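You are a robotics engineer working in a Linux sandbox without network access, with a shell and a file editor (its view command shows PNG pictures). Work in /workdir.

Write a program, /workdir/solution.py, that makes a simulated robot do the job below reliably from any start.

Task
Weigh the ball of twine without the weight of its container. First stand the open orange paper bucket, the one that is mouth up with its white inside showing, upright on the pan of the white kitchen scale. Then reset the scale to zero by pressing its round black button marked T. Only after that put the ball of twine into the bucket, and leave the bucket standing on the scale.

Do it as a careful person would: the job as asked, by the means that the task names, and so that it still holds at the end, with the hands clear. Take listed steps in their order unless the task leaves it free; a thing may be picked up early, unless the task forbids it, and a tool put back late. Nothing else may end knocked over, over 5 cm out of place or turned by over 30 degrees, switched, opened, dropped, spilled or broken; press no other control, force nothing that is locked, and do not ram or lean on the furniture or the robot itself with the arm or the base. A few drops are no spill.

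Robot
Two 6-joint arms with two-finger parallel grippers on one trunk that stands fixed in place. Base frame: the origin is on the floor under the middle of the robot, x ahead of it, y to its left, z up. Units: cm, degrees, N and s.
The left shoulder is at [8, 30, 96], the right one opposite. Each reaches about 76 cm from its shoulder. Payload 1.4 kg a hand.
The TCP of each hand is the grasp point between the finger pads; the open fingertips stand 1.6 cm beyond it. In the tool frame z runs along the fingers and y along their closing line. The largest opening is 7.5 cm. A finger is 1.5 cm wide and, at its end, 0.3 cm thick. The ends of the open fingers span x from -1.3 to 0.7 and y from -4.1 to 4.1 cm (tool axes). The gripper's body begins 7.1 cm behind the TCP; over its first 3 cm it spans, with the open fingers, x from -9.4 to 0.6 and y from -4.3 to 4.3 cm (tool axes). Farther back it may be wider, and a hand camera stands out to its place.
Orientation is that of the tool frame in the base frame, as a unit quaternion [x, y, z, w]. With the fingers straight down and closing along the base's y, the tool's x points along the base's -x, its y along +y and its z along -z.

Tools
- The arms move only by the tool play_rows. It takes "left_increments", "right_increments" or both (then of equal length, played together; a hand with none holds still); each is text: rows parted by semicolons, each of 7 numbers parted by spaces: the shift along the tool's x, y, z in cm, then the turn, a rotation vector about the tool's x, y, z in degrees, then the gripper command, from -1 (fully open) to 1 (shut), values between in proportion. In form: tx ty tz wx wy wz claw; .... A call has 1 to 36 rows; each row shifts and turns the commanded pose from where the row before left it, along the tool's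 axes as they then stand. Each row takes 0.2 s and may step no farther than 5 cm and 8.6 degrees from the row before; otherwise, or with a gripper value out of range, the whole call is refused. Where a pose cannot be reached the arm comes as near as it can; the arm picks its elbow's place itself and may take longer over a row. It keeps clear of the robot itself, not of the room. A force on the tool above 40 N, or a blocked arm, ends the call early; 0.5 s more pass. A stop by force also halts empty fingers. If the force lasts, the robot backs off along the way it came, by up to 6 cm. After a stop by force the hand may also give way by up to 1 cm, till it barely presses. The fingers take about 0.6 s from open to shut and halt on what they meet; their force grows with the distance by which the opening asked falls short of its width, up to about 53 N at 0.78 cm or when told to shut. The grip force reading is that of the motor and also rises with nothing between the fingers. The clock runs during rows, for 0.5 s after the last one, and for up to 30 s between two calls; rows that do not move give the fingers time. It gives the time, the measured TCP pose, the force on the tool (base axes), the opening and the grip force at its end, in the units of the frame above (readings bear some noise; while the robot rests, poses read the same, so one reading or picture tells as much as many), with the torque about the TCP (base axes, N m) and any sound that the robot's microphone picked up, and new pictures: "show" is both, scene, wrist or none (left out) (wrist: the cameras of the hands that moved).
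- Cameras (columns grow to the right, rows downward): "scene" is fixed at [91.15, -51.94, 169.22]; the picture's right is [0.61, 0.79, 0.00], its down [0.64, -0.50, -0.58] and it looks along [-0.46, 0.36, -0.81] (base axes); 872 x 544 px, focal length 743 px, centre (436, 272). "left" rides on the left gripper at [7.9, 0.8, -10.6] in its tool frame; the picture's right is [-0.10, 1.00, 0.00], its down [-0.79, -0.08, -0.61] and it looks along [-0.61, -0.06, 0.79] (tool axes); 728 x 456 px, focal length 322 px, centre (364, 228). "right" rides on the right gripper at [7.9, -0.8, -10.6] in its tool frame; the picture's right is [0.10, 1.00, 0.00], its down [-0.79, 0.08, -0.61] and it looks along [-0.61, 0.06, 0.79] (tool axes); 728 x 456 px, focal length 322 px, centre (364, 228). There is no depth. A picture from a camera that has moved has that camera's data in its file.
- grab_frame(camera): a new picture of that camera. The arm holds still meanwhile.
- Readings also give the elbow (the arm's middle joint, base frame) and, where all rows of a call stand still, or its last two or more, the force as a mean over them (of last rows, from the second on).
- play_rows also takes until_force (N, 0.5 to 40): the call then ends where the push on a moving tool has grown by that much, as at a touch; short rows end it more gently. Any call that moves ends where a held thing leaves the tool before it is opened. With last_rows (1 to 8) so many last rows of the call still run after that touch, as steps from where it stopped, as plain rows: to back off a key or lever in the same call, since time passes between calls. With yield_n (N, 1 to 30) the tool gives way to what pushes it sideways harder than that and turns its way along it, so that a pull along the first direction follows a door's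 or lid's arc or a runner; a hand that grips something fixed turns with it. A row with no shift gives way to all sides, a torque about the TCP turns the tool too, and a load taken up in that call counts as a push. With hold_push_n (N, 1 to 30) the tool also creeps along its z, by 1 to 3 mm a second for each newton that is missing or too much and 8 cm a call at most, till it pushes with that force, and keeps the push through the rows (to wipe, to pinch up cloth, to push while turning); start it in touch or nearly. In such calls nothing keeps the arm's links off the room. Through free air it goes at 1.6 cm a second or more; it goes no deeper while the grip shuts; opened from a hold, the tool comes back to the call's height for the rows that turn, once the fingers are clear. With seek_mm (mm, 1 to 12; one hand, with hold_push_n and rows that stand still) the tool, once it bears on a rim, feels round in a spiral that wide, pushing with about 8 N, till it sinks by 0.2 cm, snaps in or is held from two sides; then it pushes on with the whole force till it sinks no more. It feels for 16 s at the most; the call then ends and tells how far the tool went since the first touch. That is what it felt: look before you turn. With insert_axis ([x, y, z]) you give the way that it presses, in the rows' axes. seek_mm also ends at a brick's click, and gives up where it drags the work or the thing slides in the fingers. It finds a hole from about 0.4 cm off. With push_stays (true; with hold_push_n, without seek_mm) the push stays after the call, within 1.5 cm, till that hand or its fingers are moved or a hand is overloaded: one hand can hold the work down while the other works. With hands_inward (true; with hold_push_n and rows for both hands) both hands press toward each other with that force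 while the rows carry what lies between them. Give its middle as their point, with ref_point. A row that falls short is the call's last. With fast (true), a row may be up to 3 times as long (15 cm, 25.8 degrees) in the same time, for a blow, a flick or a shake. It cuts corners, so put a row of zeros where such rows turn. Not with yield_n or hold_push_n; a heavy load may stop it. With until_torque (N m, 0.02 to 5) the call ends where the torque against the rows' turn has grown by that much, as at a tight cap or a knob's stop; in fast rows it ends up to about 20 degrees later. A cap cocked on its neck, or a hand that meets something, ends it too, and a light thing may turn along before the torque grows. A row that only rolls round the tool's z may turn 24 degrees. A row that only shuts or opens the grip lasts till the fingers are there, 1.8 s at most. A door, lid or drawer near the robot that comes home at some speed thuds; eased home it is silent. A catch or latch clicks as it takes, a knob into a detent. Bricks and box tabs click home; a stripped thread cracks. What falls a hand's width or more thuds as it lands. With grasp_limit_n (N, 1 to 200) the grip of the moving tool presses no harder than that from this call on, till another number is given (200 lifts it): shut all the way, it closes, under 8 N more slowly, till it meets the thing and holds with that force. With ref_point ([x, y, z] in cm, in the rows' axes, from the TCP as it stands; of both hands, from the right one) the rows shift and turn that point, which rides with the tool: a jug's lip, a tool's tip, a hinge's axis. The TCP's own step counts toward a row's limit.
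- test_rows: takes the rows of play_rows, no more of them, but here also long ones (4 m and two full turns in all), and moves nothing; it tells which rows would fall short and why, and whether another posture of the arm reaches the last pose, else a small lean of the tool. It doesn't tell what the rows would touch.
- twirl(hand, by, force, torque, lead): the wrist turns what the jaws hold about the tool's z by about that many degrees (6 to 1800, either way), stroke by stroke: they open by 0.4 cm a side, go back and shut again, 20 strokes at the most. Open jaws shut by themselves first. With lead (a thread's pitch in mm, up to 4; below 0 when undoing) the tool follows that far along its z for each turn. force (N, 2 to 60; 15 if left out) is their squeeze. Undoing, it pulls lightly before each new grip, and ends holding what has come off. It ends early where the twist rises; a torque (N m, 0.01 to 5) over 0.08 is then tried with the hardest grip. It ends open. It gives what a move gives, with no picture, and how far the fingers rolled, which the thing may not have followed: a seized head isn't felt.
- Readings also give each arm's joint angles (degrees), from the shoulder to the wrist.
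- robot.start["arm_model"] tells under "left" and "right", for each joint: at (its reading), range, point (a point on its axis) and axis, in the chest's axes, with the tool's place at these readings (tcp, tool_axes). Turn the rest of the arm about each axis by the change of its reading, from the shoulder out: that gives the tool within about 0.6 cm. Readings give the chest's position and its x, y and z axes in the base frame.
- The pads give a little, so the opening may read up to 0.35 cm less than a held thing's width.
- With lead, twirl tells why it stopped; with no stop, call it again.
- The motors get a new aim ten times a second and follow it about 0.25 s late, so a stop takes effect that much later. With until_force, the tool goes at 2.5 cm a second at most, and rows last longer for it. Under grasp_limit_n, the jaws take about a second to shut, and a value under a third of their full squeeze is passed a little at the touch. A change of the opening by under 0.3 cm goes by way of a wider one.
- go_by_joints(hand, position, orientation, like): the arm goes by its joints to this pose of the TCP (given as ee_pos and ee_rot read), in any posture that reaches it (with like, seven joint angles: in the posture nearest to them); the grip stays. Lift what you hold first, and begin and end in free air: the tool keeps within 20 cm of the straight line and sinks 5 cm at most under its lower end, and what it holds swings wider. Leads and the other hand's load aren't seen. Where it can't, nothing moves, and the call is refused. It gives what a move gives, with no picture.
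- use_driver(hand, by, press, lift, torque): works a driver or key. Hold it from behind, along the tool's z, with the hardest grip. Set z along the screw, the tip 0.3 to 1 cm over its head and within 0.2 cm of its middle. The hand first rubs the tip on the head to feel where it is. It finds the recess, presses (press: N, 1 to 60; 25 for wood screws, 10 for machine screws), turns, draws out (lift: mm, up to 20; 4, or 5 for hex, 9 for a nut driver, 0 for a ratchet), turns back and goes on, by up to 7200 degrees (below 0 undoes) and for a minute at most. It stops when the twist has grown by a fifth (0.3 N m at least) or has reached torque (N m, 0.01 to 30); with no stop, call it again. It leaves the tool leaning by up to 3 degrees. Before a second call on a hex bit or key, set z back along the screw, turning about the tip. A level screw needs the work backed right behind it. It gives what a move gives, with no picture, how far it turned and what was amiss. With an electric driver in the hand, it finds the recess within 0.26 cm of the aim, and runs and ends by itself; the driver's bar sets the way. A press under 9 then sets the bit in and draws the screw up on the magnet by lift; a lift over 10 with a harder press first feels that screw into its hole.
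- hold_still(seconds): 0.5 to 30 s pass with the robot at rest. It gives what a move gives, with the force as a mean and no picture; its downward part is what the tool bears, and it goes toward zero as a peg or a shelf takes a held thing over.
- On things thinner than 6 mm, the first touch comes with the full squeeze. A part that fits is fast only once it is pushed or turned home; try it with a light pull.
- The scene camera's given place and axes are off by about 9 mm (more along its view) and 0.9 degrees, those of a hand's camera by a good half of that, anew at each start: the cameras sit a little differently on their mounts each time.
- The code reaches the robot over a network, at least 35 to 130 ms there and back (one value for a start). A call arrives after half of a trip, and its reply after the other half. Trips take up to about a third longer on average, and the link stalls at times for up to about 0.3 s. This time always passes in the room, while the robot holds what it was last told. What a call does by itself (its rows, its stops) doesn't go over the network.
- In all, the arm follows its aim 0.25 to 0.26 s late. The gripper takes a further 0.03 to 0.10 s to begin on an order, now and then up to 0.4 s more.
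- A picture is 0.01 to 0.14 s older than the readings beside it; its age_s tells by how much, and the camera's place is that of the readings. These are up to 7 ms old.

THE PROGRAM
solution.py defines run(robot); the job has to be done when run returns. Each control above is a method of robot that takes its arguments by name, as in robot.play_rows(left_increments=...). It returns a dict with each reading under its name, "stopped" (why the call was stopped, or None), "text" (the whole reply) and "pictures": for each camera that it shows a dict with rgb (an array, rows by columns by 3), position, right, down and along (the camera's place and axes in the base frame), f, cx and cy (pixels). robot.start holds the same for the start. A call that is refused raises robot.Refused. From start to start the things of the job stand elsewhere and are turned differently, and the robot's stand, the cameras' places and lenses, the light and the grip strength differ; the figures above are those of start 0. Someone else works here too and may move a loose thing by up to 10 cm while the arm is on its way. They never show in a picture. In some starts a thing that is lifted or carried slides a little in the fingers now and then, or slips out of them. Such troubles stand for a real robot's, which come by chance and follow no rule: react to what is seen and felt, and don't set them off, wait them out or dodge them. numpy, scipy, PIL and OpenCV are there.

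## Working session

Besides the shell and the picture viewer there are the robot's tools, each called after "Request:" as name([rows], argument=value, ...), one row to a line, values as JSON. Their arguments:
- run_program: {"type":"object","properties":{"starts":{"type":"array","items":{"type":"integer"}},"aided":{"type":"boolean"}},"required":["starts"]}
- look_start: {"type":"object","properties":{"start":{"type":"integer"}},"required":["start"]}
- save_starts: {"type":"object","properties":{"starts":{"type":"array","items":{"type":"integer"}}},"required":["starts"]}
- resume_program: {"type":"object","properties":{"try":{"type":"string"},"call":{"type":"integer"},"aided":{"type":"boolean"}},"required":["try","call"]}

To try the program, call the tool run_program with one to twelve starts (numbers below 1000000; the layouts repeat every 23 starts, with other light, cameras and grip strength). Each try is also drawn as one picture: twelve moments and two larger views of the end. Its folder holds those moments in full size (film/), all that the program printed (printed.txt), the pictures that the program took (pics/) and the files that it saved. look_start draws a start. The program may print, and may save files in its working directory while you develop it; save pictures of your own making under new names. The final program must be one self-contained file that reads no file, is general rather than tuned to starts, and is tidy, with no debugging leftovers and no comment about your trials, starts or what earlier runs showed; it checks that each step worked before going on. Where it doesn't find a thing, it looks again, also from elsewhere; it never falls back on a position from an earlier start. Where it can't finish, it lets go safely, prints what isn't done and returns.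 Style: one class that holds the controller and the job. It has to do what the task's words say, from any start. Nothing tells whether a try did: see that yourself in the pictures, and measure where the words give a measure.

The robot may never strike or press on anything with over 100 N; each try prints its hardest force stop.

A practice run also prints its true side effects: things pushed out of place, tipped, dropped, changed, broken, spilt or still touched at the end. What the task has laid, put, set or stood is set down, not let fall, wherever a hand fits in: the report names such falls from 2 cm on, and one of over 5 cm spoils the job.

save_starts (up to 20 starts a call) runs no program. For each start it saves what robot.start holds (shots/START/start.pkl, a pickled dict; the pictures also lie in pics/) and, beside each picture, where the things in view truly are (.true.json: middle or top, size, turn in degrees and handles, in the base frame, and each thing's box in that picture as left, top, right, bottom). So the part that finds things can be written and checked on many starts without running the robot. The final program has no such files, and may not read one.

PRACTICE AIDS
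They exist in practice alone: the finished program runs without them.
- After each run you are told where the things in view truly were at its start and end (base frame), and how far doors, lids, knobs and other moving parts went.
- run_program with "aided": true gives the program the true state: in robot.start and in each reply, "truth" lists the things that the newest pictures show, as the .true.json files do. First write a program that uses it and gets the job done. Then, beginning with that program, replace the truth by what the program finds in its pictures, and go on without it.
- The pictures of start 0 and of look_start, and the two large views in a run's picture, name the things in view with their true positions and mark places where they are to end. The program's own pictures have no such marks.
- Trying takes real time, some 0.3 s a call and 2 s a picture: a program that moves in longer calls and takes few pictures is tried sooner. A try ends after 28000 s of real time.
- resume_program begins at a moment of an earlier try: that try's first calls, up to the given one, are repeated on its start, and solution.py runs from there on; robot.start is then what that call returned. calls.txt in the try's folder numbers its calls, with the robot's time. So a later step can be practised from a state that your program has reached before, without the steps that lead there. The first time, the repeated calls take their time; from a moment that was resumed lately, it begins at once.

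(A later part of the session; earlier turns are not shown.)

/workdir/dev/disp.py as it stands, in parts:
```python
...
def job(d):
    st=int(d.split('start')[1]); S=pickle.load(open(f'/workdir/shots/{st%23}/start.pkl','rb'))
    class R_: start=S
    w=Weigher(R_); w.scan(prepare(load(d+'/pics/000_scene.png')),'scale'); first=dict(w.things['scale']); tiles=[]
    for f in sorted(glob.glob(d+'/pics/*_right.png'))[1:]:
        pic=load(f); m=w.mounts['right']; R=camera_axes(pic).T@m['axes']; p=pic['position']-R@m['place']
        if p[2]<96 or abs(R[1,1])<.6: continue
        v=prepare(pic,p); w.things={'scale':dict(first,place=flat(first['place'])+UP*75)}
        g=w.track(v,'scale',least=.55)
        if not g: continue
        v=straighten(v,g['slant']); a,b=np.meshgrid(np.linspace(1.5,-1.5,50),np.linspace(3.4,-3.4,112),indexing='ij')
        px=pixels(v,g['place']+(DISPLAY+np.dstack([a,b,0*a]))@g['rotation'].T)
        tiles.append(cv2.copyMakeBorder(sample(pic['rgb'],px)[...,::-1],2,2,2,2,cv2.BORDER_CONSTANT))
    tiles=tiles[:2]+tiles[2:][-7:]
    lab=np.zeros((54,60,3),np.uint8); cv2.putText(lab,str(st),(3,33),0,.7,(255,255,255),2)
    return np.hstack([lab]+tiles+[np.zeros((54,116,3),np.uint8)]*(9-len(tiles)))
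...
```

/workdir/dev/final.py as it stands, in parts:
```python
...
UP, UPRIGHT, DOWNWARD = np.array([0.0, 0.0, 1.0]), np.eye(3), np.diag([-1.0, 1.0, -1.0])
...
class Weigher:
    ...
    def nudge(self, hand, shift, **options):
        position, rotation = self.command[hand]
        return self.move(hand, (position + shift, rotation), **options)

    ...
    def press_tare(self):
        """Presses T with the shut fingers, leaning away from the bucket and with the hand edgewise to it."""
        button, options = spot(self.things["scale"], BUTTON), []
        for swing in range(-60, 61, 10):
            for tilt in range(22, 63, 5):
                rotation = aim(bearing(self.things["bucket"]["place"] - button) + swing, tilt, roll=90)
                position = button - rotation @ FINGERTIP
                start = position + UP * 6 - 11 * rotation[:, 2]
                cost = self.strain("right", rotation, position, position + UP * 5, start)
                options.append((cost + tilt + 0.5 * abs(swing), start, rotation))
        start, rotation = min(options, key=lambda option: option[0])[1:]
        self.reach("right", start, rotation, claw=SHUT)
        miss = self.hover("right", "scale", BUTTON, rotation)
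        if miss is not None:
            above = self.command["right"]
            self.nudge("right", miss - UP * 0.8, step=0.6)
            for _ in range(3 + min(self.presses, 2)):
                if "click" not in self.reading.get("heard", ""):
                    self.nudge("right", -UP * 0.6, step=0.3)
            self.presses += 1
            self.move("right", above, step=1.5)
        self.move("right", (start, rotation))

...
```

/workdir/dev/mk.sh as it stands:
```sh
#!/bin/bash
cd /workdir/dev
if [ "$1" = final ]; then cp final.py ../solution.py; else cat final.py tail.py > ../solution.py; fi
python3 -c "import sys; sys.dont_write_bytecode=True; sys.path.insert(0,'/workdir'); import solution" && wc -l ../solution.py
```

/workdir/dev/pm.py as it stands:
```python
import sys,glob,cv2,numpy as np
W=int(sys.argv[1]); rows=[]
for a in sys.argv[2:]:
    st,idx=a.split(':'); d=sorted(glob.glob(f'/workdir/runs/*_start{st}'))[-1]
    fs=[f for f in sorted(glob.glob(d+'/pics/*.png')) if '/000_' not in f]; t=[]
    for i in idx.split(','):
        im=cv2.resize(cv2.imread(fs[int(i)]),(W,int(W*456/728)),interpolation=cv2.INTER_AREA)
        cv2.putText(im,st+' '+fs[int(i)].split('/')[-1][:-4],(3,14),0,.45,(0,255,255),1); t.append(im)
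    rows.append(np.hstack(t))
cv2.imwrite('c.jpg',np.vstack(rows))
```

Request:
run_program(starts=[20010,20011,20014,20015,20016,20017,20018,20019,20020,20021,20022,20023], aided=false)

```text
start 20010: the program ran to its end; ended at 116 s after 67 calls; force stops 0; side effects: none; picture: runs/021_start20010/film.png
truly, at the start (base frame, cm): blank bucket middle [47.0, -35.7, 82.2], turned -57.0 degrees; kitchen scale middle [55.7, -1.7, 75.9], turned -106.0 degrees; kitchen scale tare button middle [45.9, -4.6, 76.9], slid to -0.0 (shut 0.0, open 0.2); ball of twine middle [46.9, 23.9, 78.6], turned -114.0 degrees; masking tape middle [64.8, 17.0, 76.2], turned -90.0 degrees; twine handle middle [49.7, -87.2, 83.9]; twine handle middle [48.9, -87.9, 82.4]; twine handle middle [50.8, -86.9, 85.5]; twine handle middle [50.5, -87.1, 81.4]; twine handle middle [51.8, -86.9, 84.6]; twine handle middle [49.8, -87.5, 77.5]; twine handle middle [52.6, -86.8, 83.1]; twine handle middle [51.6, -86.8, 79.3]; twine handle middle [50.6, -87.0, 76.2]; twine handle middle [53.4, -87.0, 80.8]; finished bucket middle [52.0, -92.1, 87.4], turned 70.0 degrees
truly, at the end (base frame, cm): blank bucket middle [57.7, -2.0, 84.0], turned -71.0 degrees; kitchen scale middle [55.7, -1.7, 75.9], turned -106.0 degrees; kitchen scale tare button middle [45.9, -4.6, 76.9], slid to -0.0 (shut 0.0, open 0.2); ball of twine middle [59.9, -2.2, 81.3], turned -138.0 degrees; masking tape middle [64.8, 17.0, 76.2], turned -90.0 degrees
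truly, parts that move: kitchen scale tare button slides from 0 (shut) to 2 (open) mm: -0 at the start, -0 to 2 on the way, -0 at the end
The ball is in the bucket on the zeroed scale.

start 20011: the program ran to its end; ended at 141 s after 87 calls; force stops 0; side effects: none; picture: runs/021_start20011/film.png
truly, at the start (base frame, cm): blank bucket middle [56.3, -23.5, 82.2], turned 4.0 degrees; kitchen scale middle [50.1, 5.0, 75.9], turned -90.0 degrees; kitchen scale tare button middle [41.5, -0.5, 76.9], slid to -0.0 (shut 0.0, open 0.2); ball of twine middle [44.9, 26.3, 78.6], turned -101.0 degrees; masking tape middle [65.6, 22.0, 76.2], turned -90.0 degrees; twine length middle [77.9, -36.8, 75.1]; twine length middle [78.0, -38.6, 75.4]; twine length middle [76.5, -44.3, 75.3]; twine length middle [77.1, -44.4, 75.6]; twine length middle [77.2, -43.8, 75.1]; twine length middle [79.7, -40.5, 75.4]; twine length middle [80.4, -38.5, 75.2]; twine length middle [78.9, -47.1, 75.2]
truly, at the end (base frame, cm): blank bucket middle [52.3, 4.7, 84.0], turned 17.0 degrees; kitchen scale middle [50.1, 5.0, 75.9], turned -90.0 degrees; kitchen scale tare button middle [41.5, -0.5, 76.9], slid to -0.0 (shut 0.0, open 0.2); ball of twine middle [51.8, 4.7, 81.3], turned -121.0 degrees; masking tape middle [65.6, 22.0, 76.2], turned -90.0 degrees
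truly, parts that move: kitchen scale tare button slides from 0 (shut) to 2 (open) mm: -0 at the start, -0 to 2 on the way, -0 at the end
The ball is in the bucket on the zeroed scale.

start 20014: the program ran to its end; ended at 119 s after 66 calls; force stops 0; side effects: none; picture: runs/021_start20014/film.png
truly, at the start (base frame, cm): blank bucket middle [53.3, -34.7, 82.2], turned 114.0 degrees; kitchen scale middle [49.3, -6.9, 75.9], turned -80.0 degrees; kitchen scale tare button middle [41.7, -13.8, 76.9], slid to -0.0 (shut 0.0, open 0.2); ball of twine middle [41.6, 13.5, 78.6], turned 175.0 degrees; masking tape middle [64.9, 17.0, 76.2], turned -90.0 degrees; twine handle middle [49.7, -87.2, 83.9]; twine handle middle [48.9, -87.9, 82.4]; twine handle middle [50.8, -86.9, 85.5]; twine handle middle [50.5, -87.1, 81.4]; twine handle middle [51.8, -86.9, 84.6]; twine handle middle [49.8, -87.5, 77.5]; twine handle middle [52.6, -86.8, 83.1]; twine handle middle [51.6, -86.8, 79.3]; twine handle middle [50.6, -87.0, 76.2]; twine handle middle [53.4, -87.0, 80.8]; finished bucket middle [52.0, -92.1, 87.4], turned 70.0 degrees
truly, at the end (base frame, cm): blank bucket middle [51.3, -6.8, 84.0], turned 135.0 degrees; kitchen scale middle [49.3, -6.9, 75.9], turned -80.0 degrees; kitchen scale tare button middle [41.8, -13.8, 76.9], slid to -0.0 (shut 0.0, open 0.2); ball of twine middle [51.7, -7.2, 81.3], turned 158.0 degrees; masking tape middle [64.9, 17.0, 76.2], turned -90.0 degrees
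truly, parts that move: kitchen scale tare button slides from 0 (shut) to 2 (open) mm: -0 at the start, -0 to 2 on the way, -0 at the end
The ball is in the bucket on the zeroed scale.

start 20015: the program ran to its end; ended at 112 s after 67 calls; force stops 0; side effects: none; picture: runs/021_start20015/film.png
truly, at the start (base frame, cm): blank bucket middle [65.2, -28.8, 82.2], turned -133.0 degrees; kitchen scale middle [60.0, 0.9, 75.9], turned -90.0 degrees; kitchen scale tare button middle [51.4, -4.6, 76.9], slid to -0.0 (shut 0.0, open 0.2); ball of twine middle [48.5, 29.6, 78.6], turned 65.0 degrees; masking tape middle [75.5, 17.9, 76.2], turned -90.0 degrees; twine length middle [77.9, -46.8, 75.1]; twine length middle [78.0, -48.6, 75.4]
truly, at the end (base frame, cm): blank bucket middle [62.0, 1.6, 84.0], turned -143.0 degrees; kitchen scale middle [60.0, 0.9, 75.9], turned -90.0 degrees; kitchen scale tare button middle [51.4, -4.6, 76.9], slid to -0.0 (shut 0.0, open 0.2); ball of twine middle [64.7, 0.6, 81.3], turned 39.0 degrees
truly, parts that move: kitchen scale tare button slides from 0 (shut) to 2 (open) mm: -0 at the start, -0 to 1.6 on the way, -0 at the end
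The ball is in the bucket on the zeroed scale.

start 20016: the program ran to its end; ended at 118 s after 71 calls; force stops 0; side effects: none; picture: runs/021_start20016/film.png
truly, at the start (base frame, cm): blank bucket middle [56.6, -23.6, 82.2], turned 1.0 degrees; kitchen scale middle [47.0, 2.8, 75.9], turned -112.0 degrees; kitchen scale tare button middle [37.0, 0.9, 76.9], slid to -0.0 (shut 0.0, open 0.2); ball of twine middle [42.9, 25.9, 78.6], turned 39.0 degrees; masking tape middle [64.6, 22.0, 76.2], turned -90.0 degrees; twine length middle [72.9, -36.8, 75.1]; twine length middle [73.0, -38.6, 75.4]; twine length middle [71.5, -44.3, 75.3]; twine length middle [72.1, -44.4, 75.6]; twine length middle [72.2, -43.8, 75.1]; twine length middle [74.7, -40.5, 75.4]; twine length middle [75.4, -38.5, 75.2]; twine length middle [76.7, -39.0, 75.2]; twine length middle [76.5, -41.9, 75.6]; twine length middle [78.8, -39.8, 75.3]; twine length middle [80.0, -37.9, 75.4]
truly, at the end (base frame, cm): blank bucket middle [48.7, 1.8, 84.0], turned 17.0 degrees; kitchen scale middle [47.0, 2.8, 75.9], turned -112.0 degrees; ball of twine middle [48.4, 2.6, 81.3], turned -13.0 degrees; masking tape middle [64.6, 22.0, 76.2], turned -90.0 degrees
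truly, parts that move: kitchen scale tare button slides from 0 (shut) to 2 (open) mm: -0 at the start, -0 to 1.8 on the way, -0 at the end
The ball is in the bucket on the zeroed scale.

start 20017: the program ran to its end; ended at 124 s after 74 calls; force stops 0; side effects: none; picture: runs/021_start20017/film.png
truly, at the start (base frame, cm): blank bucket middle [67.3, -17.2, 82.2], turned -104.0 degrees; kitchen scale middle [60.0, 9.5, 75.9], turned -90.0 degrees; kitchen scale tare button middle [51.4, 4.0, 76.9], slid to -0.0 (shut 0.0, open 0.2); ball of twine middle [60.4, 33.5, 78.6], turned 99.0 degrees; masking tape middle [75.5, 26.5, 76.2], turned -90.0 degrees
truly, at the end (base frame, cm): blank bucket middle [62.2, 10.9, 84.0], turned -117.0 degrees; kitchen scale middle [60.0, 9.5, 75.9], turned -90.0 degrees; kitchen scale tare button middle [51.4, 4.0, 76.9], slid to -0.0 (shut 0.0, open 0.2); ball of twine middle [63.1, 10.3, 81.3], turned 73.0 degrees
truly, parts that move: kitchen scale tare button slides from 0 (shut) to 2 (open) mm: -0 at the start, -0 to 1.2 on the way, -0 at the end
The ball is in the bucket on the zeroed scale.

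start 20018: the program ran to its end; ended at 118 s after 69 calls; force stops 0; side effects: none; picture: runs/021_start20018/film.png
truly, at the start (base frame, cm): blank bucket middle [56.0, -15.9, 82.2], turned 97.0 degrees; kitchen scale middle [40.2, 8.6, 75.9], turned -96.0 degrees; kitchen scale tare button middle [31.1, 4.0, 76.9], slid to -0.0 (shut 0.0, open 0.2); ball of twine middle [42.7, 38.7, 78.6], turned 44.0 degrees; masking tape middle [59.2, 22.0, 76.2], turned -90.0 degrees; twine length middle [67.9, -36.8, 75.1]; twine length middle [68.0, -38.6, 75.4]; twine length middle [66.5, -44.3, 75.3]; twine length middle [67.1, -44.4, 75.6]; twine length middle [67.2, -43.8, 75.1]; twine length middle [69.7, -40.5, 75.4]; twine length middle [70.4, -38.5, 75.2]; twine length middle [71.7, -39.0, 75.2]; twine length middle [71.5, -41.9, 75.6]; twine length middle [68.9, -47.1, 75.2]; twine length middle [73.8, -39.8, 75.3]
truly, at the end (base frame, cm): blank bucket middle [42.2, 8.3, 84.0], turned 119.0 degrees; kitchen scale middle [40.2, 8.6, 75.9], turned -96.0 degrees; ball of twine middle [41.8, 8.7, 81.3], turned 1.0 degrees; masking tape middle [59.2, 22.0, 76.2], turned -90.0 degrees; twine length middle [66.5, -44.3, 75.3]; twine length middle [67.9, -36.8, 75.1]; twine length middle [67.1, -44.4, 75.6]; twine length middle [68.0, -38.6, 75.4]; twine length middle [67.2, -43.8, 75.1]; twine length middle [69.7, -40.5, 75.4]; twine length middle [70.4, -38.5, 75.2]; twine length middle [68.9, -47.1, 75.2]
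truly, parts that move: kitchen scale tare button slides from 0 (shut) to 2 (open) mm: -0 at the start, -0 to 1.6 on the way, -0 at the end
The ball is in the bucket on the zeroed scale.

start 20019: the program ran to its end; ended at 131 s after 81 calls; force stops 0; side effects: none; picture: runs/021_start20019/film.png
truly, at the start (base frame, cm): blank bucket middle [56.3, -32.4, 82.2], turned -42.0 degrees; kitchen scale middle [50.7, -5.0, 75.9], turned -90.0 degrees; kitchen scale tare button middle [42.1, -10.5, 76.9], slid to -0.0 (shut 0.0, open 0.2); ball of twine middle [48.9, 19.6, 78.6], turned 69.0 degrees; masking tape middle [66.2, 12.0, 76.2], turned -90.0 degrees; twine handle middle [54.7, -92.2, 83.9]; twine handle middle [53.9, -92.9, 82.4]; twine handle middle [55.8, -91.9, 85.5]; twine handle middle [55.5, -92.1, 81.4]
truly, at the end (base frame, cm): blank bucket middle [53.1, -4.3, 84.0], turned -31.0 degrees; kitchen scale middle [50.7, -5.0, 75.9], turned -90.0 degrees; kitchen scale tare button middle [42.1, -10.5, 76.9], slid to -0.0 (shut 0.0, open 0.2); ball of twine middle [53.4, -5.3, 81.3], turned 42.0 degrees
truly, parts that move: kitchen scale tare button slides from 0 (shut) to 2 (open) mm: -0 at the start, -0 to 2 on the way, -0 at the end
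The ball is in the bucket on the zeroed scale.

start 20020: the program ran to its end; ended at 122 s after 75 calls; force stops 0; side effects: none; picture: runs/021_start20020/film.png
truly, at the start (base frame, cm): blank bucket middle [65.4, -17.4, 82.2], turned 118.0 degrees; kitchen scale middle [50.0, 17.4, 75.9], turned -73.0 degrees; kitchen scale tare button middle [43.4, 9.6, 76.9], slid to -0.0 (shut 0.0, open 0.2); ball of twine middle [39.5, 36.6, 78.6], turned -180.0 degrees; masking tape middle [70.5, 26.8, 76.2], turned -90.0 degrees; twine length middle [72.9, -36.8, 75.1]; twine length middle [73.0, -38.6, 75.4]; twine length middle [71.5, -44.3, 75.3]; twine length middle [72.1, -44.4, 75.6]; twine length middle [72.2, -43.8, 75.1]; twine length middle [74.7, -40.5, 75.4]; twine length middle [75.4, -38.5, 75.2]; twine length middle [76.7, -39.0, 75.2]; twine length middle [73.9, -47.1, 75.2]; twine length middle [76.5, -41.9, 75.6]; twine length middle [78.8, -39.8, 75.3]
truly, at the end (base frame, cm): blank bucket middle [51.9, 17.8, 84.0], turned 130.0 degrees; kitchen scale middle [50.0, 17.4, 75.9], turned -73.0 degrees; ball of twine middle [51.3, 17.7, 81.3], turned 158.0 degrees; masking tape middle [70.5, 26.8, 76.2], turned -90.0 degrees
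truly, parts that move: kitchen scale tare button slides from 0 (shut) to 2 (open) mm: -0 at the start, -0 to 0.7 on the way, -0 at the end
The ball is in the bucket on the zeroed scale.

start 20021: the program ran to its end; ended at 111 s after 67 calls; force stops 0; side effects: none; picture: runs/021_start20021/film.png
truly, at the start (base frame, cm): blank bucket middle [50.3, -33.7, 82.2], turned -22.0 degrees; kitchen scale middle [51.9, -2.9, 75.9], turned -69.0 degrees; kitchen scale tare button middle [45.8, -11.1, 76.9], slid to -0.0 (shut 0.0, open 0.2); ball of twine middle [49.5, 26.8, 78.6], turned -99.0 degrees; masking tape middle [63.3, 17.0, 76.2], turned -90.0 degrees; twine handle middle [49.7, -87.2, 83.9]; twine handle middle [48.9, -87.9, 82.4]; twine handle middle [50.8, -86.9, 85.5]; twine handle middle [50.5, -87.1, 81.4]; twine handle middle [51.8, -86.9, 84.6]; twine handle middle [49.8, -87.5, 77.5]; twine handle middle [52.6, -86.8, 83.1]; twine handle middle [51.6, -86.8, 79.3]; twine handle middle [50.6, -87.0, 76.2]; twine handle middle [53.4, -87.0, 80.8]; finished bucket middle [52.0, -92.1, 88.2], turned 90.0 degrees
truly, at the end (base frame, cm): blank bucket middle [54.1, -2.9, 84.0], turned -22.0 degrees; kitchen scale middle [51.9, -2.9, 75.9], turned -69.0 degrees; kitchen scale tare button middle [45.8, -11.1, 76.9], slid to -0.0 (shut 0.0, open 0.2); ball of twine middle [54.6, -4.6, 81.3], turned -130.0 degrees; masking tape middle [63.3, 17.0, 76.2], turned -90.0 degrees
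truly, parts that move: kitchen scale tare button slides from 0 (shut) to 2 (open) mm: -0 at the start, -0 to 2 on the way, -0 at the end
The ball is in the bucket on the zeroed scale.

start 20022: the program ran to its end; ended at 123 s after 73 calls; force stops 0; side effects: none; picture: runs/021_start20022/film.png
truly, at the start (base frame, cm): blank bucket middle [51.7, -29.5, 82.2], turned -102.0 degrees; kitchen scale middle [53.1, -7.9, 75.9], turned -94.0 degrees; kitchen scale tare button middle [44.2, -12.9, 76.9], slid to -0.0 (shut 0.0, open 0.2); ball of twine middle [44.6, 12.4, 78.6], turned 2.0 degrees; masking tape middle [66.1, 12.0, 76.2], turned -90.0 degrees; twine handle middle [49.7, -92.2, 83.9]; twine handle middle [50.8, -91.9, 85.5]; twine handle middle [48.9, -92.9, 82.4]; twine handle middle [50.5, -92.1, 81.4]; twine handle middle [51.8, -91.9, 84.6]; twine handle middle [49.8, -92.5, 77.5]; twine handle middle [52.6, -91.8, 83.1]; twine handle middle [51.6, -91.8, 79.3]; twine handle middle [50.6, -92.0, 76.2]; twine handle middle [53.4, -92.0, 80.8]
truly, at the end (base frame, cm): blank bucket middle [55.0, -7.4, 84.0], turned -114.0 degrees; kitchen scale middle [53.1, -7.9, 75.9], turned -94.0 degrees; kitchen scale tare button middle [44.2, -12.9, 76.9], slid to -0.0 (shut 0.0, open 0.2); ball of twine middle [57.4, -8.5, 81.3], turned -10.0 degrees
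truly, parts that move: kitchen scale tare button slides from 0 (shut) to 2 (open) mm: -0 at the start, -0 to 2 on the way, -0 at the end
The ball is in the bucket on the zeroed scale.

start 20023: the program ran to its end; ended at 118 s after 72 calls; force stops 0; side effects: none; picture: runs/021_start20023/film.png
truly, at the start (base frame, cm): blank bucket middle [55.2, -31.8, 82.2], turned -4.0 degrees; kitchen scale middle [48.2, -2.4, 75.9], turned -105.0 degrees; kitchen scale tare button middle [38.4, -5.4, 76.9], slid to -0.0 (shut 0.0, open 0.2); ball of twine middle [48.7, 16.5, 78.6], turned 99.0 degrees; masking tape middle [65.5, 18.0, 76.2], turned -90.0 degrees; twine handle middle [44.7, -92.2, 83.9]; twine handle middle [45.8, -91.9, 85.5]; twine handle middle [43.9, -92.9, 82.4]; twine handle middle [45.5, -92.1, 81.4]; twine handle middle [46.8, -91.9, 84.6]; twine handle middle [47.6, -91.8, 83.1]; twine handle middle [46.6, -91.8, 79.3]; twine handle middle [44.8, -92.5, 77.5]; twine handle middle [45.6, -92.0, 76.2]; twine handle middle [48.4, -92.0, 80.8]; twine length middle [66.5, -54.3, 75.3]
truly, at the end (base frame, cm): blank bucket middle [49.8, -2.6, 84.0], turned 14.0 degrees; kitchen scale middle [48.2, -2.4, 75.9], turned -105.0 degrees; kitchen scale tare button middle [38.4, -5.4, 76.9], slid to -0.0 (shut 0.0, open 0.2); ball of twine middle [49.7, -2.8, 81.3], turned 78.0 degrees; masking tape middle [65.5, 18.0, 76.2], turned -90.0 degrees; twine length middle [67.9, -46.8, 75.1]; twine length middle [68.0, -48.6, 75.4]
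truly, parts that move: kitchen scale tare button slides from 0 (shut) to 2 (open) mm: -0 at the start, -0 to 1.8 on the way, -0 at the end
The ball is in the bucket on the zeroed scale.
```

```bash
cd /workdir/dev; OMP_NUM_THREADS=1 python3 disp.py 21; for d in ../runs/021_*; do echo -n "${d##*start}: "; ls $d/pics/*.png | grep -v /000_ | sed 's/.*_\(.\).*png/\1/' | tr -d '\n'; echo; done; sed -n 25,45p ../runs/021_start20020/calls.txt | tr '\n' ';'
```

```text
20010: rrlrlrrrrrlllllrr
20011: rrlrrrrrlrllrrrrrlllllrr
20014: rrlrlrrrrrlllllrr
20015: rrlrlrrrrrlllllrr
20016: rrlrlrrrrrlllllrr
20017: rrlrlllrrrrrlllllrr
20018: rrlrlrrrrrrlllllrr
20019: rrlrrrrrlrlrrrrrlllllrr
20020: rrrrlrlrrrrrrlllllrr
20021: rrlrlrrrrrlllllrr
20022: rrlrrrllrrrrrlllllrr
20023: rrlrllrrrrrrlllllrr
25 50.4 s play_rows;26 51.5 s play_rows;27 53.3 s play_rows;28 53.4 s grab_frame;29 57.6 s play_rows;30 59.4 s play_rows;31 59.5 s grab_frame;32 60.7 s play_rows;33 61.4 s play_rows;34 61.5 s grab_frame;35 62.5 s play_rows;36 63.3 s play_rows;37 64.2 s play_rows;38 64.2 s grab_frame;39 66.1 s play_rows;40 67.0 s play_rows;41 68.8 s play_rows;42 69.8 s play_rows;43 73.1 s play_rows;44 73.2 s grab_frame;45 75.5 s play_rows;
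```

View /workdir/dev/c.jpg

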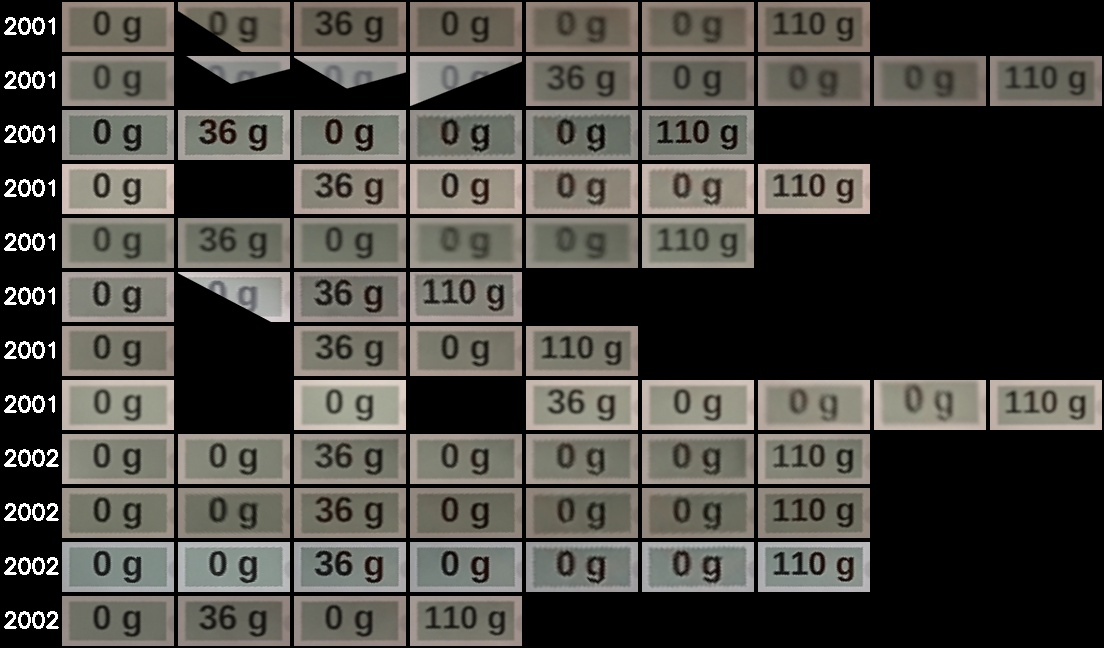

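```bash
cd /workdir/dev; python3 - <<'E'
s=open('final.py').read()
old='self.nudge("right", miss - UP * 0.8, step=0.6)'
assert s.count(old)==1
open('final.py','w').write(s.replace(old,'self.nudge("right", miss - UP * 1.2, step=0.6)'))
E
./mk.sh final; cp final.py final_v6.py; sed -i 's/lab=np.zeros((54,60,3),np.uint8); cv2.putText(lab,str(st),(3,33),0,.7/lab=np.zeros((54,70,3),np.uint8); cv2.putText(lab,str(st),(2,33),0,.55/; s/if p\[2\]<96 or/if p[2]<94 or/' disp.py
```

```text
962 ../solution.py
```

Request:
run_program(starts=[20024,20025,20026,20027,20028,20029,20030,20031,20032,20033,20040,20043], aided=false)

```text
start 20024: the program ran to its end; ended at 133 s after 88 calls; force stops 0; side effects: none; picture: runs/022_start20024/film.png
truly, at the start (base frame, cm): blank bucket middle [44.8, -28.7, 82.2], turned -84.0 degrees; kitchen scale middle [43.1, 1.8, 75.9], turned -86.0 degrees; kitchen scale tare button middle [34.9, -4.3, 76.9], slid to -0.0 (shut 0.0, open 0.2); ball of twine middle [42.2, 30.0, 78.6], turned -52.0 degrees; masking tape middle [58.8, 22.0, 76.2], turned -90.0 degrees; twine length middle [67.9, -36.8, 75.1]; twine length middle [68.0, -38.6, 75.4]; twine length middle [66.5, -44.3, 75.3]; twine length middle [67.1, -44.4, 75.6]; twine length middle [67.2, -43.8, 75.1]; twine length middle [69.7, -40.5, 75.4]; twine length middle [70.4, -38.5, 75.2]; twine length middle [71.7, -39.0, 75.2]; twine length middle [68.9, -47.1, 75.2]; twine length middle [71.5, -41.9, 75.6]; twine length middle [73.8, -39.8, 75.3]
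truly, at the end (base frame, cm): blank bucket middle [45.0, 2.2, 84.0], turned -58.0 degrees; kitchen scale middle [43.1, 1.8, 75.9], turned -86.0 degrees; ball of twine middle [44.3, 3.4, 81.3], turned -96.0 degrees; masking tape middle [58.8, 22.0, 76.2], turned -90.0 degrees; twine length middle [66.5, -44.3, 75.3]; twine length middle [67.9, -36.8, 75.1]; twine length middle [67.1, -44.4, 75.6]; twine length middle [68.0, -38.6, 75.4]; twine length middle [67.2, -43.8, 75.1]; twine length middle [69.7, -40.5, 75.4]; twine length middle [70.4, -38.5, 75.2]; twine length middle [68.9, -47.1, 75.2]
truly, parts that move: kitchen scale tare button slides from 0 (shut) to 2 (open) mm: -0 at the start, -0 to 2 on the way, -0 at the end
The ball is in the bucket on the zeroed scale.

start 20025: the program ran to its end; ended at 114 s after 71 calls; force stops 0; side effects: none; picture: runs/022_start20025/film.png
truly, at the start (base frame, cm): blank bucket middle [51.4, -24.3, 82.2], turned 177.0 degrees; kitchen scale middle [46.3, 0.0, 75.9], turned -90.0 degrees; kitchen scale tare button middle [37.7, -5.5, 76.9], slid to -0.0 (shut 0.0, open 0.2); ball of twine middle [37.9, 21.7, 78.6], turned 154.0 degrees; masking tape middle [61.8, 17.0, 76.2], turned -90.0 degrees
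truly, at the end (base frame, cm): blank bucket middle [48.1, 0.2, 84.0], turned -177.0 degrees; kitchen scale middle [46.3, 0.0, 75.9], turned -90.0 degrees; kitchen scale tare button middle [37.7, -5.5, 76.9], slid to -0.0 (shut 0.0, open 0.2); ball of twine middle [47.6, 0.7, 81.3], turned 151.0 degrees; masking tape middle [61.8, 17.0, 76.2], turned -90.0 degrees; twine length middle [67.9, -41.8, 75.1]; twine length middle [68.0, -43.6, 75.4]; twine length middle [66.5, -49.3, 75.3]; twine length middle [67.1, -49.4, 75.6]; twine length middle [67.2, -48.8, 75.1]; twine length middle [69.7, -45.5, 75.4]; twine length middle [70.4, -43.5, 75.2]
truly, parts that move: kitchen scale tare button slides from 0 (shut) to 2 (open) mm: -0 at the start, -0 to 2 on the way, -0 at the end
The ball is in the bucket on the zeroed scale.

start 20026: the program ran to its end; ended at 130 s after 81 calls; force stops 0; side effects: none; picture: runs/022_start20026/film.png
truly, at the start (base frame, cm): blank bucket middle [55.7, -23.9, 82.2], turned -157.0 degrees; kitchen scale middle [50.7, 0.0, 75.9], turned -90.0 degrees; kitchen scale tare button middle [42.1, -5.5, 76.9], slid to -0.0 (shut 0.0, open 0.2); ball of twine middle [48.9, 27.5, 78.6], turned -22.0 degrees; masking tape middle [66.2, 17.0, 76.2], turned -90.0 degrees; twine length middle [77.9, -41.8, 75.1]; twine length middle [78.0, -43.6, 75.4]; twine length middle [76.5, -49.3, 75.3]; twine length middle [77.2, -48.8, 75.1]; twine length middle [77.1, -49.4, 75.6]; twine length middle [79.7, -45.5, 75.4]; twine length middle [80.4, -43.5, 75.2]
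truly, at the end (base frame, cm): blank bucket middle [52.9, 0.3, 84.0], turned -161.0 degrees; kitchen scale middle [50.7, 0.0, 75.9], turned -90.0 degrees; kitchen scale tare button middle [42.1, -5.5, 76.9], slid to -0.0 (shut 0.0, open 0.2); ball of twine middle [52.3, 0.3, 81.3], turned -40.0 degrees; masking tape middle [66.2, 17.0, 76.2], turned -90.0 degrees
truly, parts that move: kitchen scale tare button slides from 0 (shut) to 2 (open) mm: -0 at the start, -0 to 2 on the way, -0 at the end
The ball is in the bucket on the zeroed scale.

start 20027: the program ran to its end; ended at 123 s after 72 calls; force stops 0; side effects: none; picture: runs/022_start20027/film.png
truly, at the start (base frame, cm): blank bucket middle [58.5, -33.2, 82.2], turned 155.0 degrees; kitchen scale middle [55.1, -7.7, 75.9], turned -114.0 degrees; kitchen scale tare button middle [45.0, -9.3, 76.9], slid to -0.0 (shut 0.0, open 0.2); ball of twine middle [50.3, 17.8, 78.6], turned -154.0 degrees; masking tape middle [71.6, 12.0, 76.2], turned -90.0 degrees; twine handle middle [54.7, -92.2, 83.9]; twine handle middle [53.9, -92.9, 82.4]; twine handle middle [55.8, -91.9, 85.5]; twine handle middle [55.5, -92.1, 81.4]; twine handle middle [56.8, -91.9, 84.6]; twine handle middle [54.8, -92.5, 77.5]
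truly, at the end (base frame, cm): blank bucket middle [56.6, -8.8, 84.0], turned 168.0 degrees; kitchen scale middle [55.1, -7.7, 75.9], turned -114.0 degrees; kitchen scale tare button middle [45.0, -9.3, 76.9], slid to -0.0 (shut 0.0, open 0.2); ball of twine middle [58.4, -10.9, 81.3], turned -174.0 degrees
truly, parts that move: kitchen scale tare button slides from 0 (shut) to 2 (open) mm: -0 at the start, -0 to 2 on the way, -0 at the end
The ball is in the bucket on the zeroed scale.

start 20028: the program ran to its end; ended at 110 s after 69 calls; force stops 0; side effects: none; picture: runs/022_start20028/film.png
truly, at the start (base frame, cm): blank bucket middle [61.1, -19.9, 82.2], turned 95.0 degrees; kitchen scale middle [55.0, 3.9, 75.9], turned -90.0 degrees; kitchen scale tare button middle [46.4, -1.6, 76.9], slid to -0.0 (shut 0.0, open 0.2); ball of twine middle [42.0, 23.6, 78.6], turned 75.0 degrees; masking tape middle [70.5, 20.9, 76.2], turned -90.0 degrees
truly, at the end (base frame, cm): blank bucket middle [57.0, 3.7, 84.0], turned 75.0 degrees; kitchen scale middle [55.0, 3.9, 75.9], turned -90.0 degrees; kitchen scale tare button middle [46.4, -1.6, 76.9], slid to -0.0 (shut 0.0, open 0.2); ball of twine middle [57.6, 2.7, 81.3], turned 60.0 degrees
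truly, parts that move: kitchen scale tare button slides from 0 (shut) to 2 (open) mm: -0 at the start, -0 to 2 on the way, -0 at the end
The ball is in the bucket on the zeroed scale.

start 20029: the program ran to its end; ended at 117 s after 70 calls; force stops 0; side effects: none; picture: runs/022_start20029/film.png
truly, at the start (base frame, cm): blank bucket middle [54.7, -22.0, 82.2], turned -175.0 degrees; kitchen scale middle [44.1, 5.0, 75.9], turned -90.0 degrees; kitchen scale tare button middle [35.5, -0.5, 76.9], slid to -0.0 (shut 0.0, open 0.2); ball of twine middle [42.3, 37.8, 78.6], turned 133.0 degrees; masking tape middle [59.6, 22.0, 76.2], turned -90.0 degrees; twine length middle [72.9, -36.8, 75.1]; twine length middle [73.0, -38.6, 75.4]; twine length middle [71.5, -44.3, 75.3]; twine length middle [72.1, -44.4, 75.6]; twine length middle [72.2, -43.8, 75.1]; twine length middle [74.7, -40.5, 75.4]; twine length middle [75.4, -38.5, 75.2]; twine length middle [73.9, -47.1, 75.2]; twine length middle [76.7, -39.0, 75.2]; twine length middle [76.5, -41.9, 75.6]; twine length middle [78.8, -39.8, 75.3]
truly, at the end (base frame, cm): blank bucket middle [46.2, 5.1, 84.0], turned -163.0 degrees; kitchen scale middle [44.1, 5.0, 75.9], turned -90.0 degrees; ball of twine middle [45.7, 5.0, 81.3], turned 90.0 degrees; masking tape middle [59.6, 22.0, 76.2], turned -90.0 degrees
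truly, parts that move: kitchen scale tare button slides from 0 (shut) to 2 (open) mm: -0 at the start, -0 to 2 on the way, -0 at the end
The ball is in the bucket on the zeroed scale.

start 20030: the program ran to its end; ended at 132 s after 80 calls; force stops 0; side effects: none; picture: runs/022_start20030/film.png
truly, at the start (base frame, cm): blank bucket middle [67.3, -17.8, 82.2], turned -157.0 degrees; kitchen scale middle [55.1, 7.2, 75.9], turned -97.0 degrees; kitchen scale tare button middle [45.9, 2.8, 76.9], slid to -0.0 (shut 0.0, open 0.2); ball of twine middle [47.8, 35.1, 78.6], turned -156.0 degrees; masking tape middle [75.5, 22.9, 76.2], turned -90.0 degrees; twine length middle [77.9, -41.8, 75.1]; twine length middle [78.0, -43.6, 75.4]; twine length middle [76.5, -49.3, 75.3]; twine length middle [77.2, -48.8, 75.1]; twine length middle [77.1, -49.4, 75.6]; twine length middle [79.7, -45.5, 75.4]; twine length middle [80.4, -43.5, 75.2]
truly, at the end (base frame, cm): blank bucket middle [57.3, 7.2, 84.0], turned -175.0 degrees; kitchen scale middle [55.1, 7.2, 75.9], turned -97.0 degrees; ball of twine middle [57.1, 7.8, 81.3], turned 171.0 degrees
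truly, parts that move: kitchen scale tare button slides from 0 (shut) to 2 (open) mm: -0 at the start, -0 to 1.8 on the way, -0 at the end
The ball is in the bucket on the zeroed scale.

start 20031: the program ran to its end; ended at 115 s after 67 calls; force stops 0; side effects: none; picture: runs/022_start20031/film.png
truly, at the start (base frame, cm): blank bucket middle [49.5, -38.2, 82.2], turned -138.0 degrees; kitchen scale middle [55.2, -12.2, 75.9], turned -72.0 degrees; kitchen scale tare button middle [48.7, -20.0, 76.9], slid to -0.0 (shut 0.0, open 0.2); ball of twine middle [51.9, 21.5, 78.6], turned 158.0 degrees; masking tape middle [63.9, 17.0, 76.2], turned -90.0 degrees; twine handle middle [49.7, -87.2, 83.9]; twine handle middle [48.9, -87.9, 82.4]; twine handle middle [50.8, -86.9, 85.5]; twine handle middle [50.5, -87.1, 81.4]; twine handle middle [51.8, -86.9, 84.6]; twine handle middle [49.8, -87.5, 77.5]; twine handle middle [52.6, -86.8, 83.1]; twine handle middle [51.6, -86.8, 79.3]; twine handle middle [50.6, -87.0, 76.2]; twine handle middle [53.4, -87.0, 80.8]; finished bucket middle [52.0, -92.1, 88.2], turned 90.0 degrees
truly, at the end (base frame, cm): blank bucket middle [57.5, -11.7, 84.0], turned -137.0 degrees; kitchen scale middle [55.2, -12.2, 75.9], turned -73.0 degrees; kitchen scale tare button middle [48.7, -20.0, 76.9], slid to -0.0 (shut 0.0, open 0.2); ball of twine middle [59.6, -14.2, 81.3], turned 130.0 degrees; masking tape middle [63.9, 17.0, 76.2], turned -90.0 degrees
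truly, parts that move: kitchen scale tare button slides from 0 (shut) to 2 (open) mm: -0 at the start, -0 to 2 on the way, -0 at the end
The ball is in the bucket on the zeroed scale.

start 20032: the program ran to its end; ended at 114 s after 73 calls; force stops 0; side effects: none; picture: runs/022_start20032/film.png
truly, at the start (base frame, cm): blank bucket middle [47.2, -20.1, 82.2], turned -38.0 degrees; kitchen scale middle [51.8, 5.0, 75.9], turned -90.0 degrees; kitchen scale tare button middle [43.2, -0.5, 76.9], slid to -0.0 (shut 0.0, open 0.2); ball of twine middle [41.9, 25.4, 78.6], turned -44.0 degrees; masking tape middle [67.3, 22.0, 76.2], turned -90.0 degrees
truly, at the end (base frame, cm): blank bucket middle [53.9, 5.5, 84.0], turned -88.0 degrees; kitchen scale middle [51.8, 5.0, 75.9], turned -90.0 degrees; kitchen scale tare button middle [43.2, -0.5, 76.9], slid to -0.0 (shut 0.0, open 0.2); ball of twine middle [53.0, 6.9, 81.3], turned -92.0 degrees; masking tape middle [67.3, 22.0, 76.2], turned -90.0 degrees
truly, parts that move: kitchen scale tare button slides from 0 (shut) to 2 (open) mm: -0 at the start, -0 to 2 on the way, -0 at the end
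The ball is in the bucket on the zeroed scale.

start 20033: the program ran to its end; ended at 136 s after 83 calls; force stops 0; side effects: none; picture: runs/022_start20033/film.png
truly, at the start (base frame, cm): blank bucket middle [47.0, -35.7, 82.2], turned -57.0 degrees; kitchen scale middle [55.7, -1.7, 75.9], turned -106.0 degrees; kitchen scale tare button middle [45.9, -4.6, 76.9], slid to -0.0 (shut 0.0, open 0.2); ball of twine middle [46.9, 23.9, 78.6], turned -114.0 degrees; masking tape middle [64.8, 17.0, 76.2], turned -90.0 degrees; twine handle middle [49.7, -87.2, 83.9]; twine handle middle [48.9, -87.9, 82.4]; twine handle middle [50.8, -86.9, 85.5]; twine handle middle [50.5, -87.1, 81.4]; twine handle middle [51.8, -86.9, 84.6]; twine handle middle [49.8, -87.5, 77.5]; twine handle middle [52.6, -86.8, 83.1]; twine handle middle [51.6, -86.8, 79.3]; twine handle middle [50.6, -87.0, 76.2]; twine handle middle [53.4, -87.0, 80.8]; finished bucket middle [52.0, -92.1, 87.4], turned 70.0 degrees
truly, at the end (base frame, cm): blank bucket middle [57.9, -2.0, 84.0], turned -69.0 degrees; kitchen scale middle [55.7, -1.7, 75.9], turned -106.0 degrees; kitchen scale tare button middle [45.9, -4.6, 76.9], slid to -0.0 (shut 0.0, open 0.2); ball of twine middle [60.1, -2.5, 81.3], turned -125.0 degrees; masking tape middle [64.8, 17.0, 76.2], turned -90.0 degrees
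truly, parts that move: kitchen scale tare button slides from 0 (shut) to 2 (open) mm: -0 at the start, -0 to 2 on the way, -0 at the end
The ball is in the bucket on the zeroed scale.

start 20040: the program ran to its end; ended at 131 s after 83 calls; force stops 0; side effects: none; picture: runs/022_start20040/film.png
truly, at the start (base frame, cm): blank bucket middle [67.3, -17.2, 82.2], turned -104.0 degrees; kitchen scale middle [60.0, 9.5, 75.9], turned -90.0 degrees; kitchen scale tare button middle [51.4, 4.0, 76.9], slid to -0.0 (shut 0.0, open 0.2); ball of twine middle [60.4, 33.5, 78.6], turned 99.0 degrees; masking tape middle [75.5, 26.5, 76.2], turned -90.0 degrees; twine length middle [77.9, -36.8, 75.1]; twine length middle [78.0, -38.6, 75.4]; twine length middle [76.5, -44.3, 75.3]; twine length middle [77.1, -44.4, 75.6]; twine length middle [77.2, -43.8, 75.1]; twine length middle [79.7, -40.5, 75.4]; twine length middle [80.4, -38.5, 75.2]; twine length middle [78.9, -47.1, 75.2]; twine length middle [81.7, -39.0, 75.2]
truly, at the end (base frame, cm): blank bucket middle [62.5, 10.8, 84.0], turned -99.0 degrees; kitchen scale middle [60.0, 9.5, 75.9], turned -90.0 degrees; kitchen scale tare button middle [51.4, 4.0, 76.9], slid to -0.0 (shut 0.0, open 0.2); ball of twine middle [63.1, 10.3, 81.3], turned 63.0 degrees
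truly, parts that move: kitchen scale tare button slides from 0 (shut) to 2 (open) mm: -0 at the start, -0 to 0.8 on the way, -0 at the end
The ball is in the bucket on the zeroed scale.

start 20043: the program ran to its end; ended at 121 s after 74 calls; force stops 0; side effects: none; picture: runs/022_start20043/film.png
truly, at the start (base frame, cm): blank bucket middle [65.4, -17.4, 82.2], turned 118.0 degrees; kitchen scale middle [50.0, 17.4, 75.9], turned -73.0 degrees; kitchen scale tare button middle [43.4, 9.6, 76.9], slid to -0.0 (shut 0.0, open 0.2); ball of twine middle [39.5, 36.6, 78.6], turned -180.0 degrees; masking tape middle [70.5, 26.8, 76.2], turned -90.0 degrees; twine length middle [72.9, -36.8, 75.1]; twine length middle [73.0, -38.6, 75.4]; twine length middle [71.5, -44.3, 75.3]; twine length middle [72.1, -44.4, 75.6]; twine length middle [72.2, -43.8, 75.1]; twine length middle [74.7, -40.5, 75.4]; twine length middle [75.4, -38.5, 75.2]; twine length middle [76.7, -39.0, 75.2]; twine length middle [76.5, -41.9, 75.6]; twine length middle [78.8, -39.8, 75.3]; twine length middle [80.0, -37.9, 75.4]
truly, at the end (base frame, cm): blank bucket middle [51.5, 17.7, 84.0], turned 122.0 degrees; kitchen scale middle [50.0, 17.4, 75.9], turned -73.0 degrees; kitchen scale tare button middle [43.4, 9.6, 76.9], slid to -0.0 (shut 0.0, open 0.2); ball of twine middle [50.8, 17.4, 81.3], turned 154.0 degrees; masking tape middle [70.5, 26.8, 76.2], turned -90.0 degrees
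truly, parts that move: kitchen scale tare button slides from 0 (shut) to 2 (open) mm: -0 at the start, -0 to 2 on the way, -0 at the end
The ball is in the bucket on the zeroed scale.
```

```bash
cd /workdir/dev; OMP_NUM_THREADS=1 python3 disp.py 22; for d in ../runs/022_*; do echo -n "${d##*start}: "; ls $d/pics/*.png | grep -v /000_ | sed 's/.*_\(.\).*png/\1/' | tr -d '\n'; echo; done; sed -n 33,56p ../runs/022_start20040/calls.txt | tr '\n' ';'
```

```text
20024: rrlrlrrrrrrllllrrllllllrr
20025: rrlrrrlrrrrrlllllrr
20026: rrlrlrrrrrlllrrllllllrr
20027: rrlrllrrrrrlllllrr
20028: rrlrllrrrrrlllllrr
20029: rrlrlrrrrrrlllllrr
20030: rrlrrrrlrllrrrrrlllllrr
20031: rrlrlrrrrrlllllrr
20032: rrlrrrllrrrrrlllllrr
20033: rrlrlrrrrrllllrrlllllrr
20040: rrlrrrlllrrrrrrlllllrr
20043: rrrrlrllrrrrrlllllrr
33 54.7 s grab_frame;34 55.9 s play_rows;35 56.7 s play_rows;36 57.5 s play_rows;37 57.7 s grab_frame;38 58.7 s play_rows;39 59.6 s play_rows;40 60.4 s play_rows;41 61.2 s play_rows;42 61.3 s grab_frame;43 63.4 s play_rows;44 64.4 s play_rows;45 65.7 s play_rows;46 67.3 s play_rows;47 68.2 s play_rows;48 71.7 s play_rows;49 71.8 s grab_frame;50 73.5 s play_rows;51 73.7 s grab_frame;52 76.7 s play_rows;53 76.9 s grab_frame;54 79.5 s play_rows;55 79.6 s grab_frame;56 81.4 s play_rows;
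```

View /workdir/dev/c.jpg

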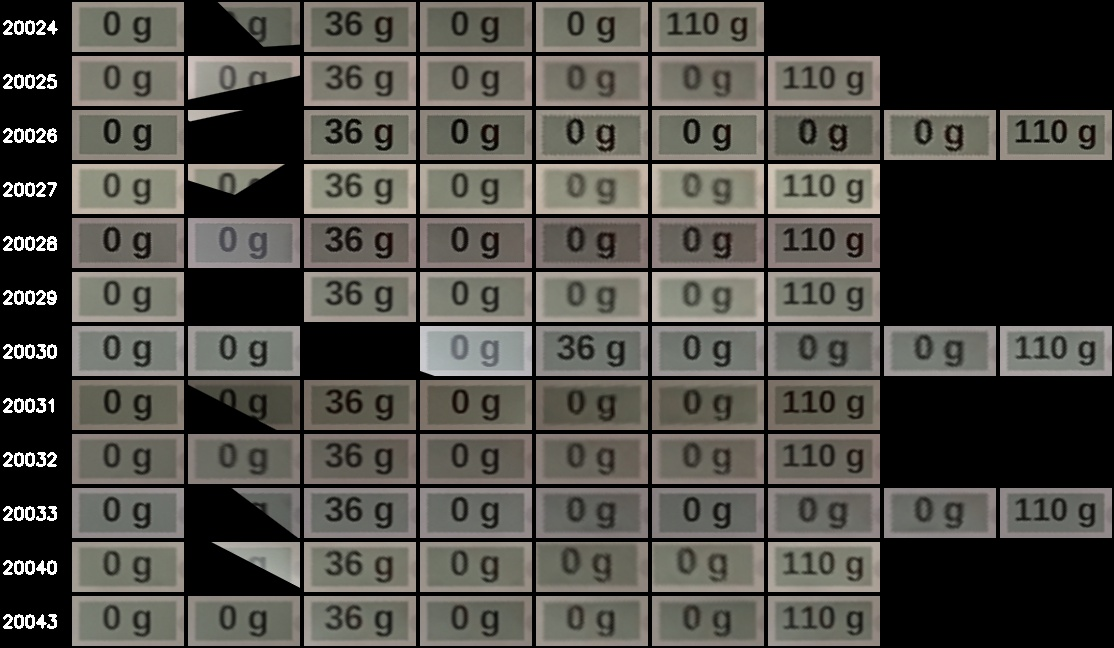

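```bash
cd /workdir/dev; python3 pm.py 300 20024:12,13,14,18,19 20026:10,11,12,16,17 20033:11,12,13,17,18 20030:1,3,4,5,6 20025:1,3,4,5,6 20032:1,3,4,5,6 20040:1,3,4,5,6; cmp final.py ../solution.py && cmp ../runs/022_start20043/solution.py ../solution.py && echo same; grep -n "#" ../solution.py | cut -c1-130
```

```text
same
20:# The ball's own frame lies in its middle, the others' in the middle of their foot.
21:# The scale's x points away from its display.
30:# Points on the gripper's body and its camera, in the tool frame.
35:# ---------------------------------------------------------------- geometry
128:# ---------------------------------------------------------------- outlines
129:# A shape gives, for eyes (M, 1, 3) in the thing's own frame, the edges that they see.
130:# The contrast of an edge is the step in (lightness, redness, yellowness) from its outside
131:# to its inside, weighted so that a clear edge gives 1 or more.
212:# rest: the height of the thing's frame over the table; height, tilt: how a hand's camera aims at it;
213:# step, usual, rare: the grid and orientations of a search; rises, yaws: the changes tried in tracking.
224:# ---------------------------------------------------------------- vision
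403:# ---------------------------------------------------------------- controller and job
422:    # ---- moving
509:    # ---- seeing
626:    # ---- the bucket
736:    # ---- the button
761:    # ---- the ball
922:    # ---- the job
```

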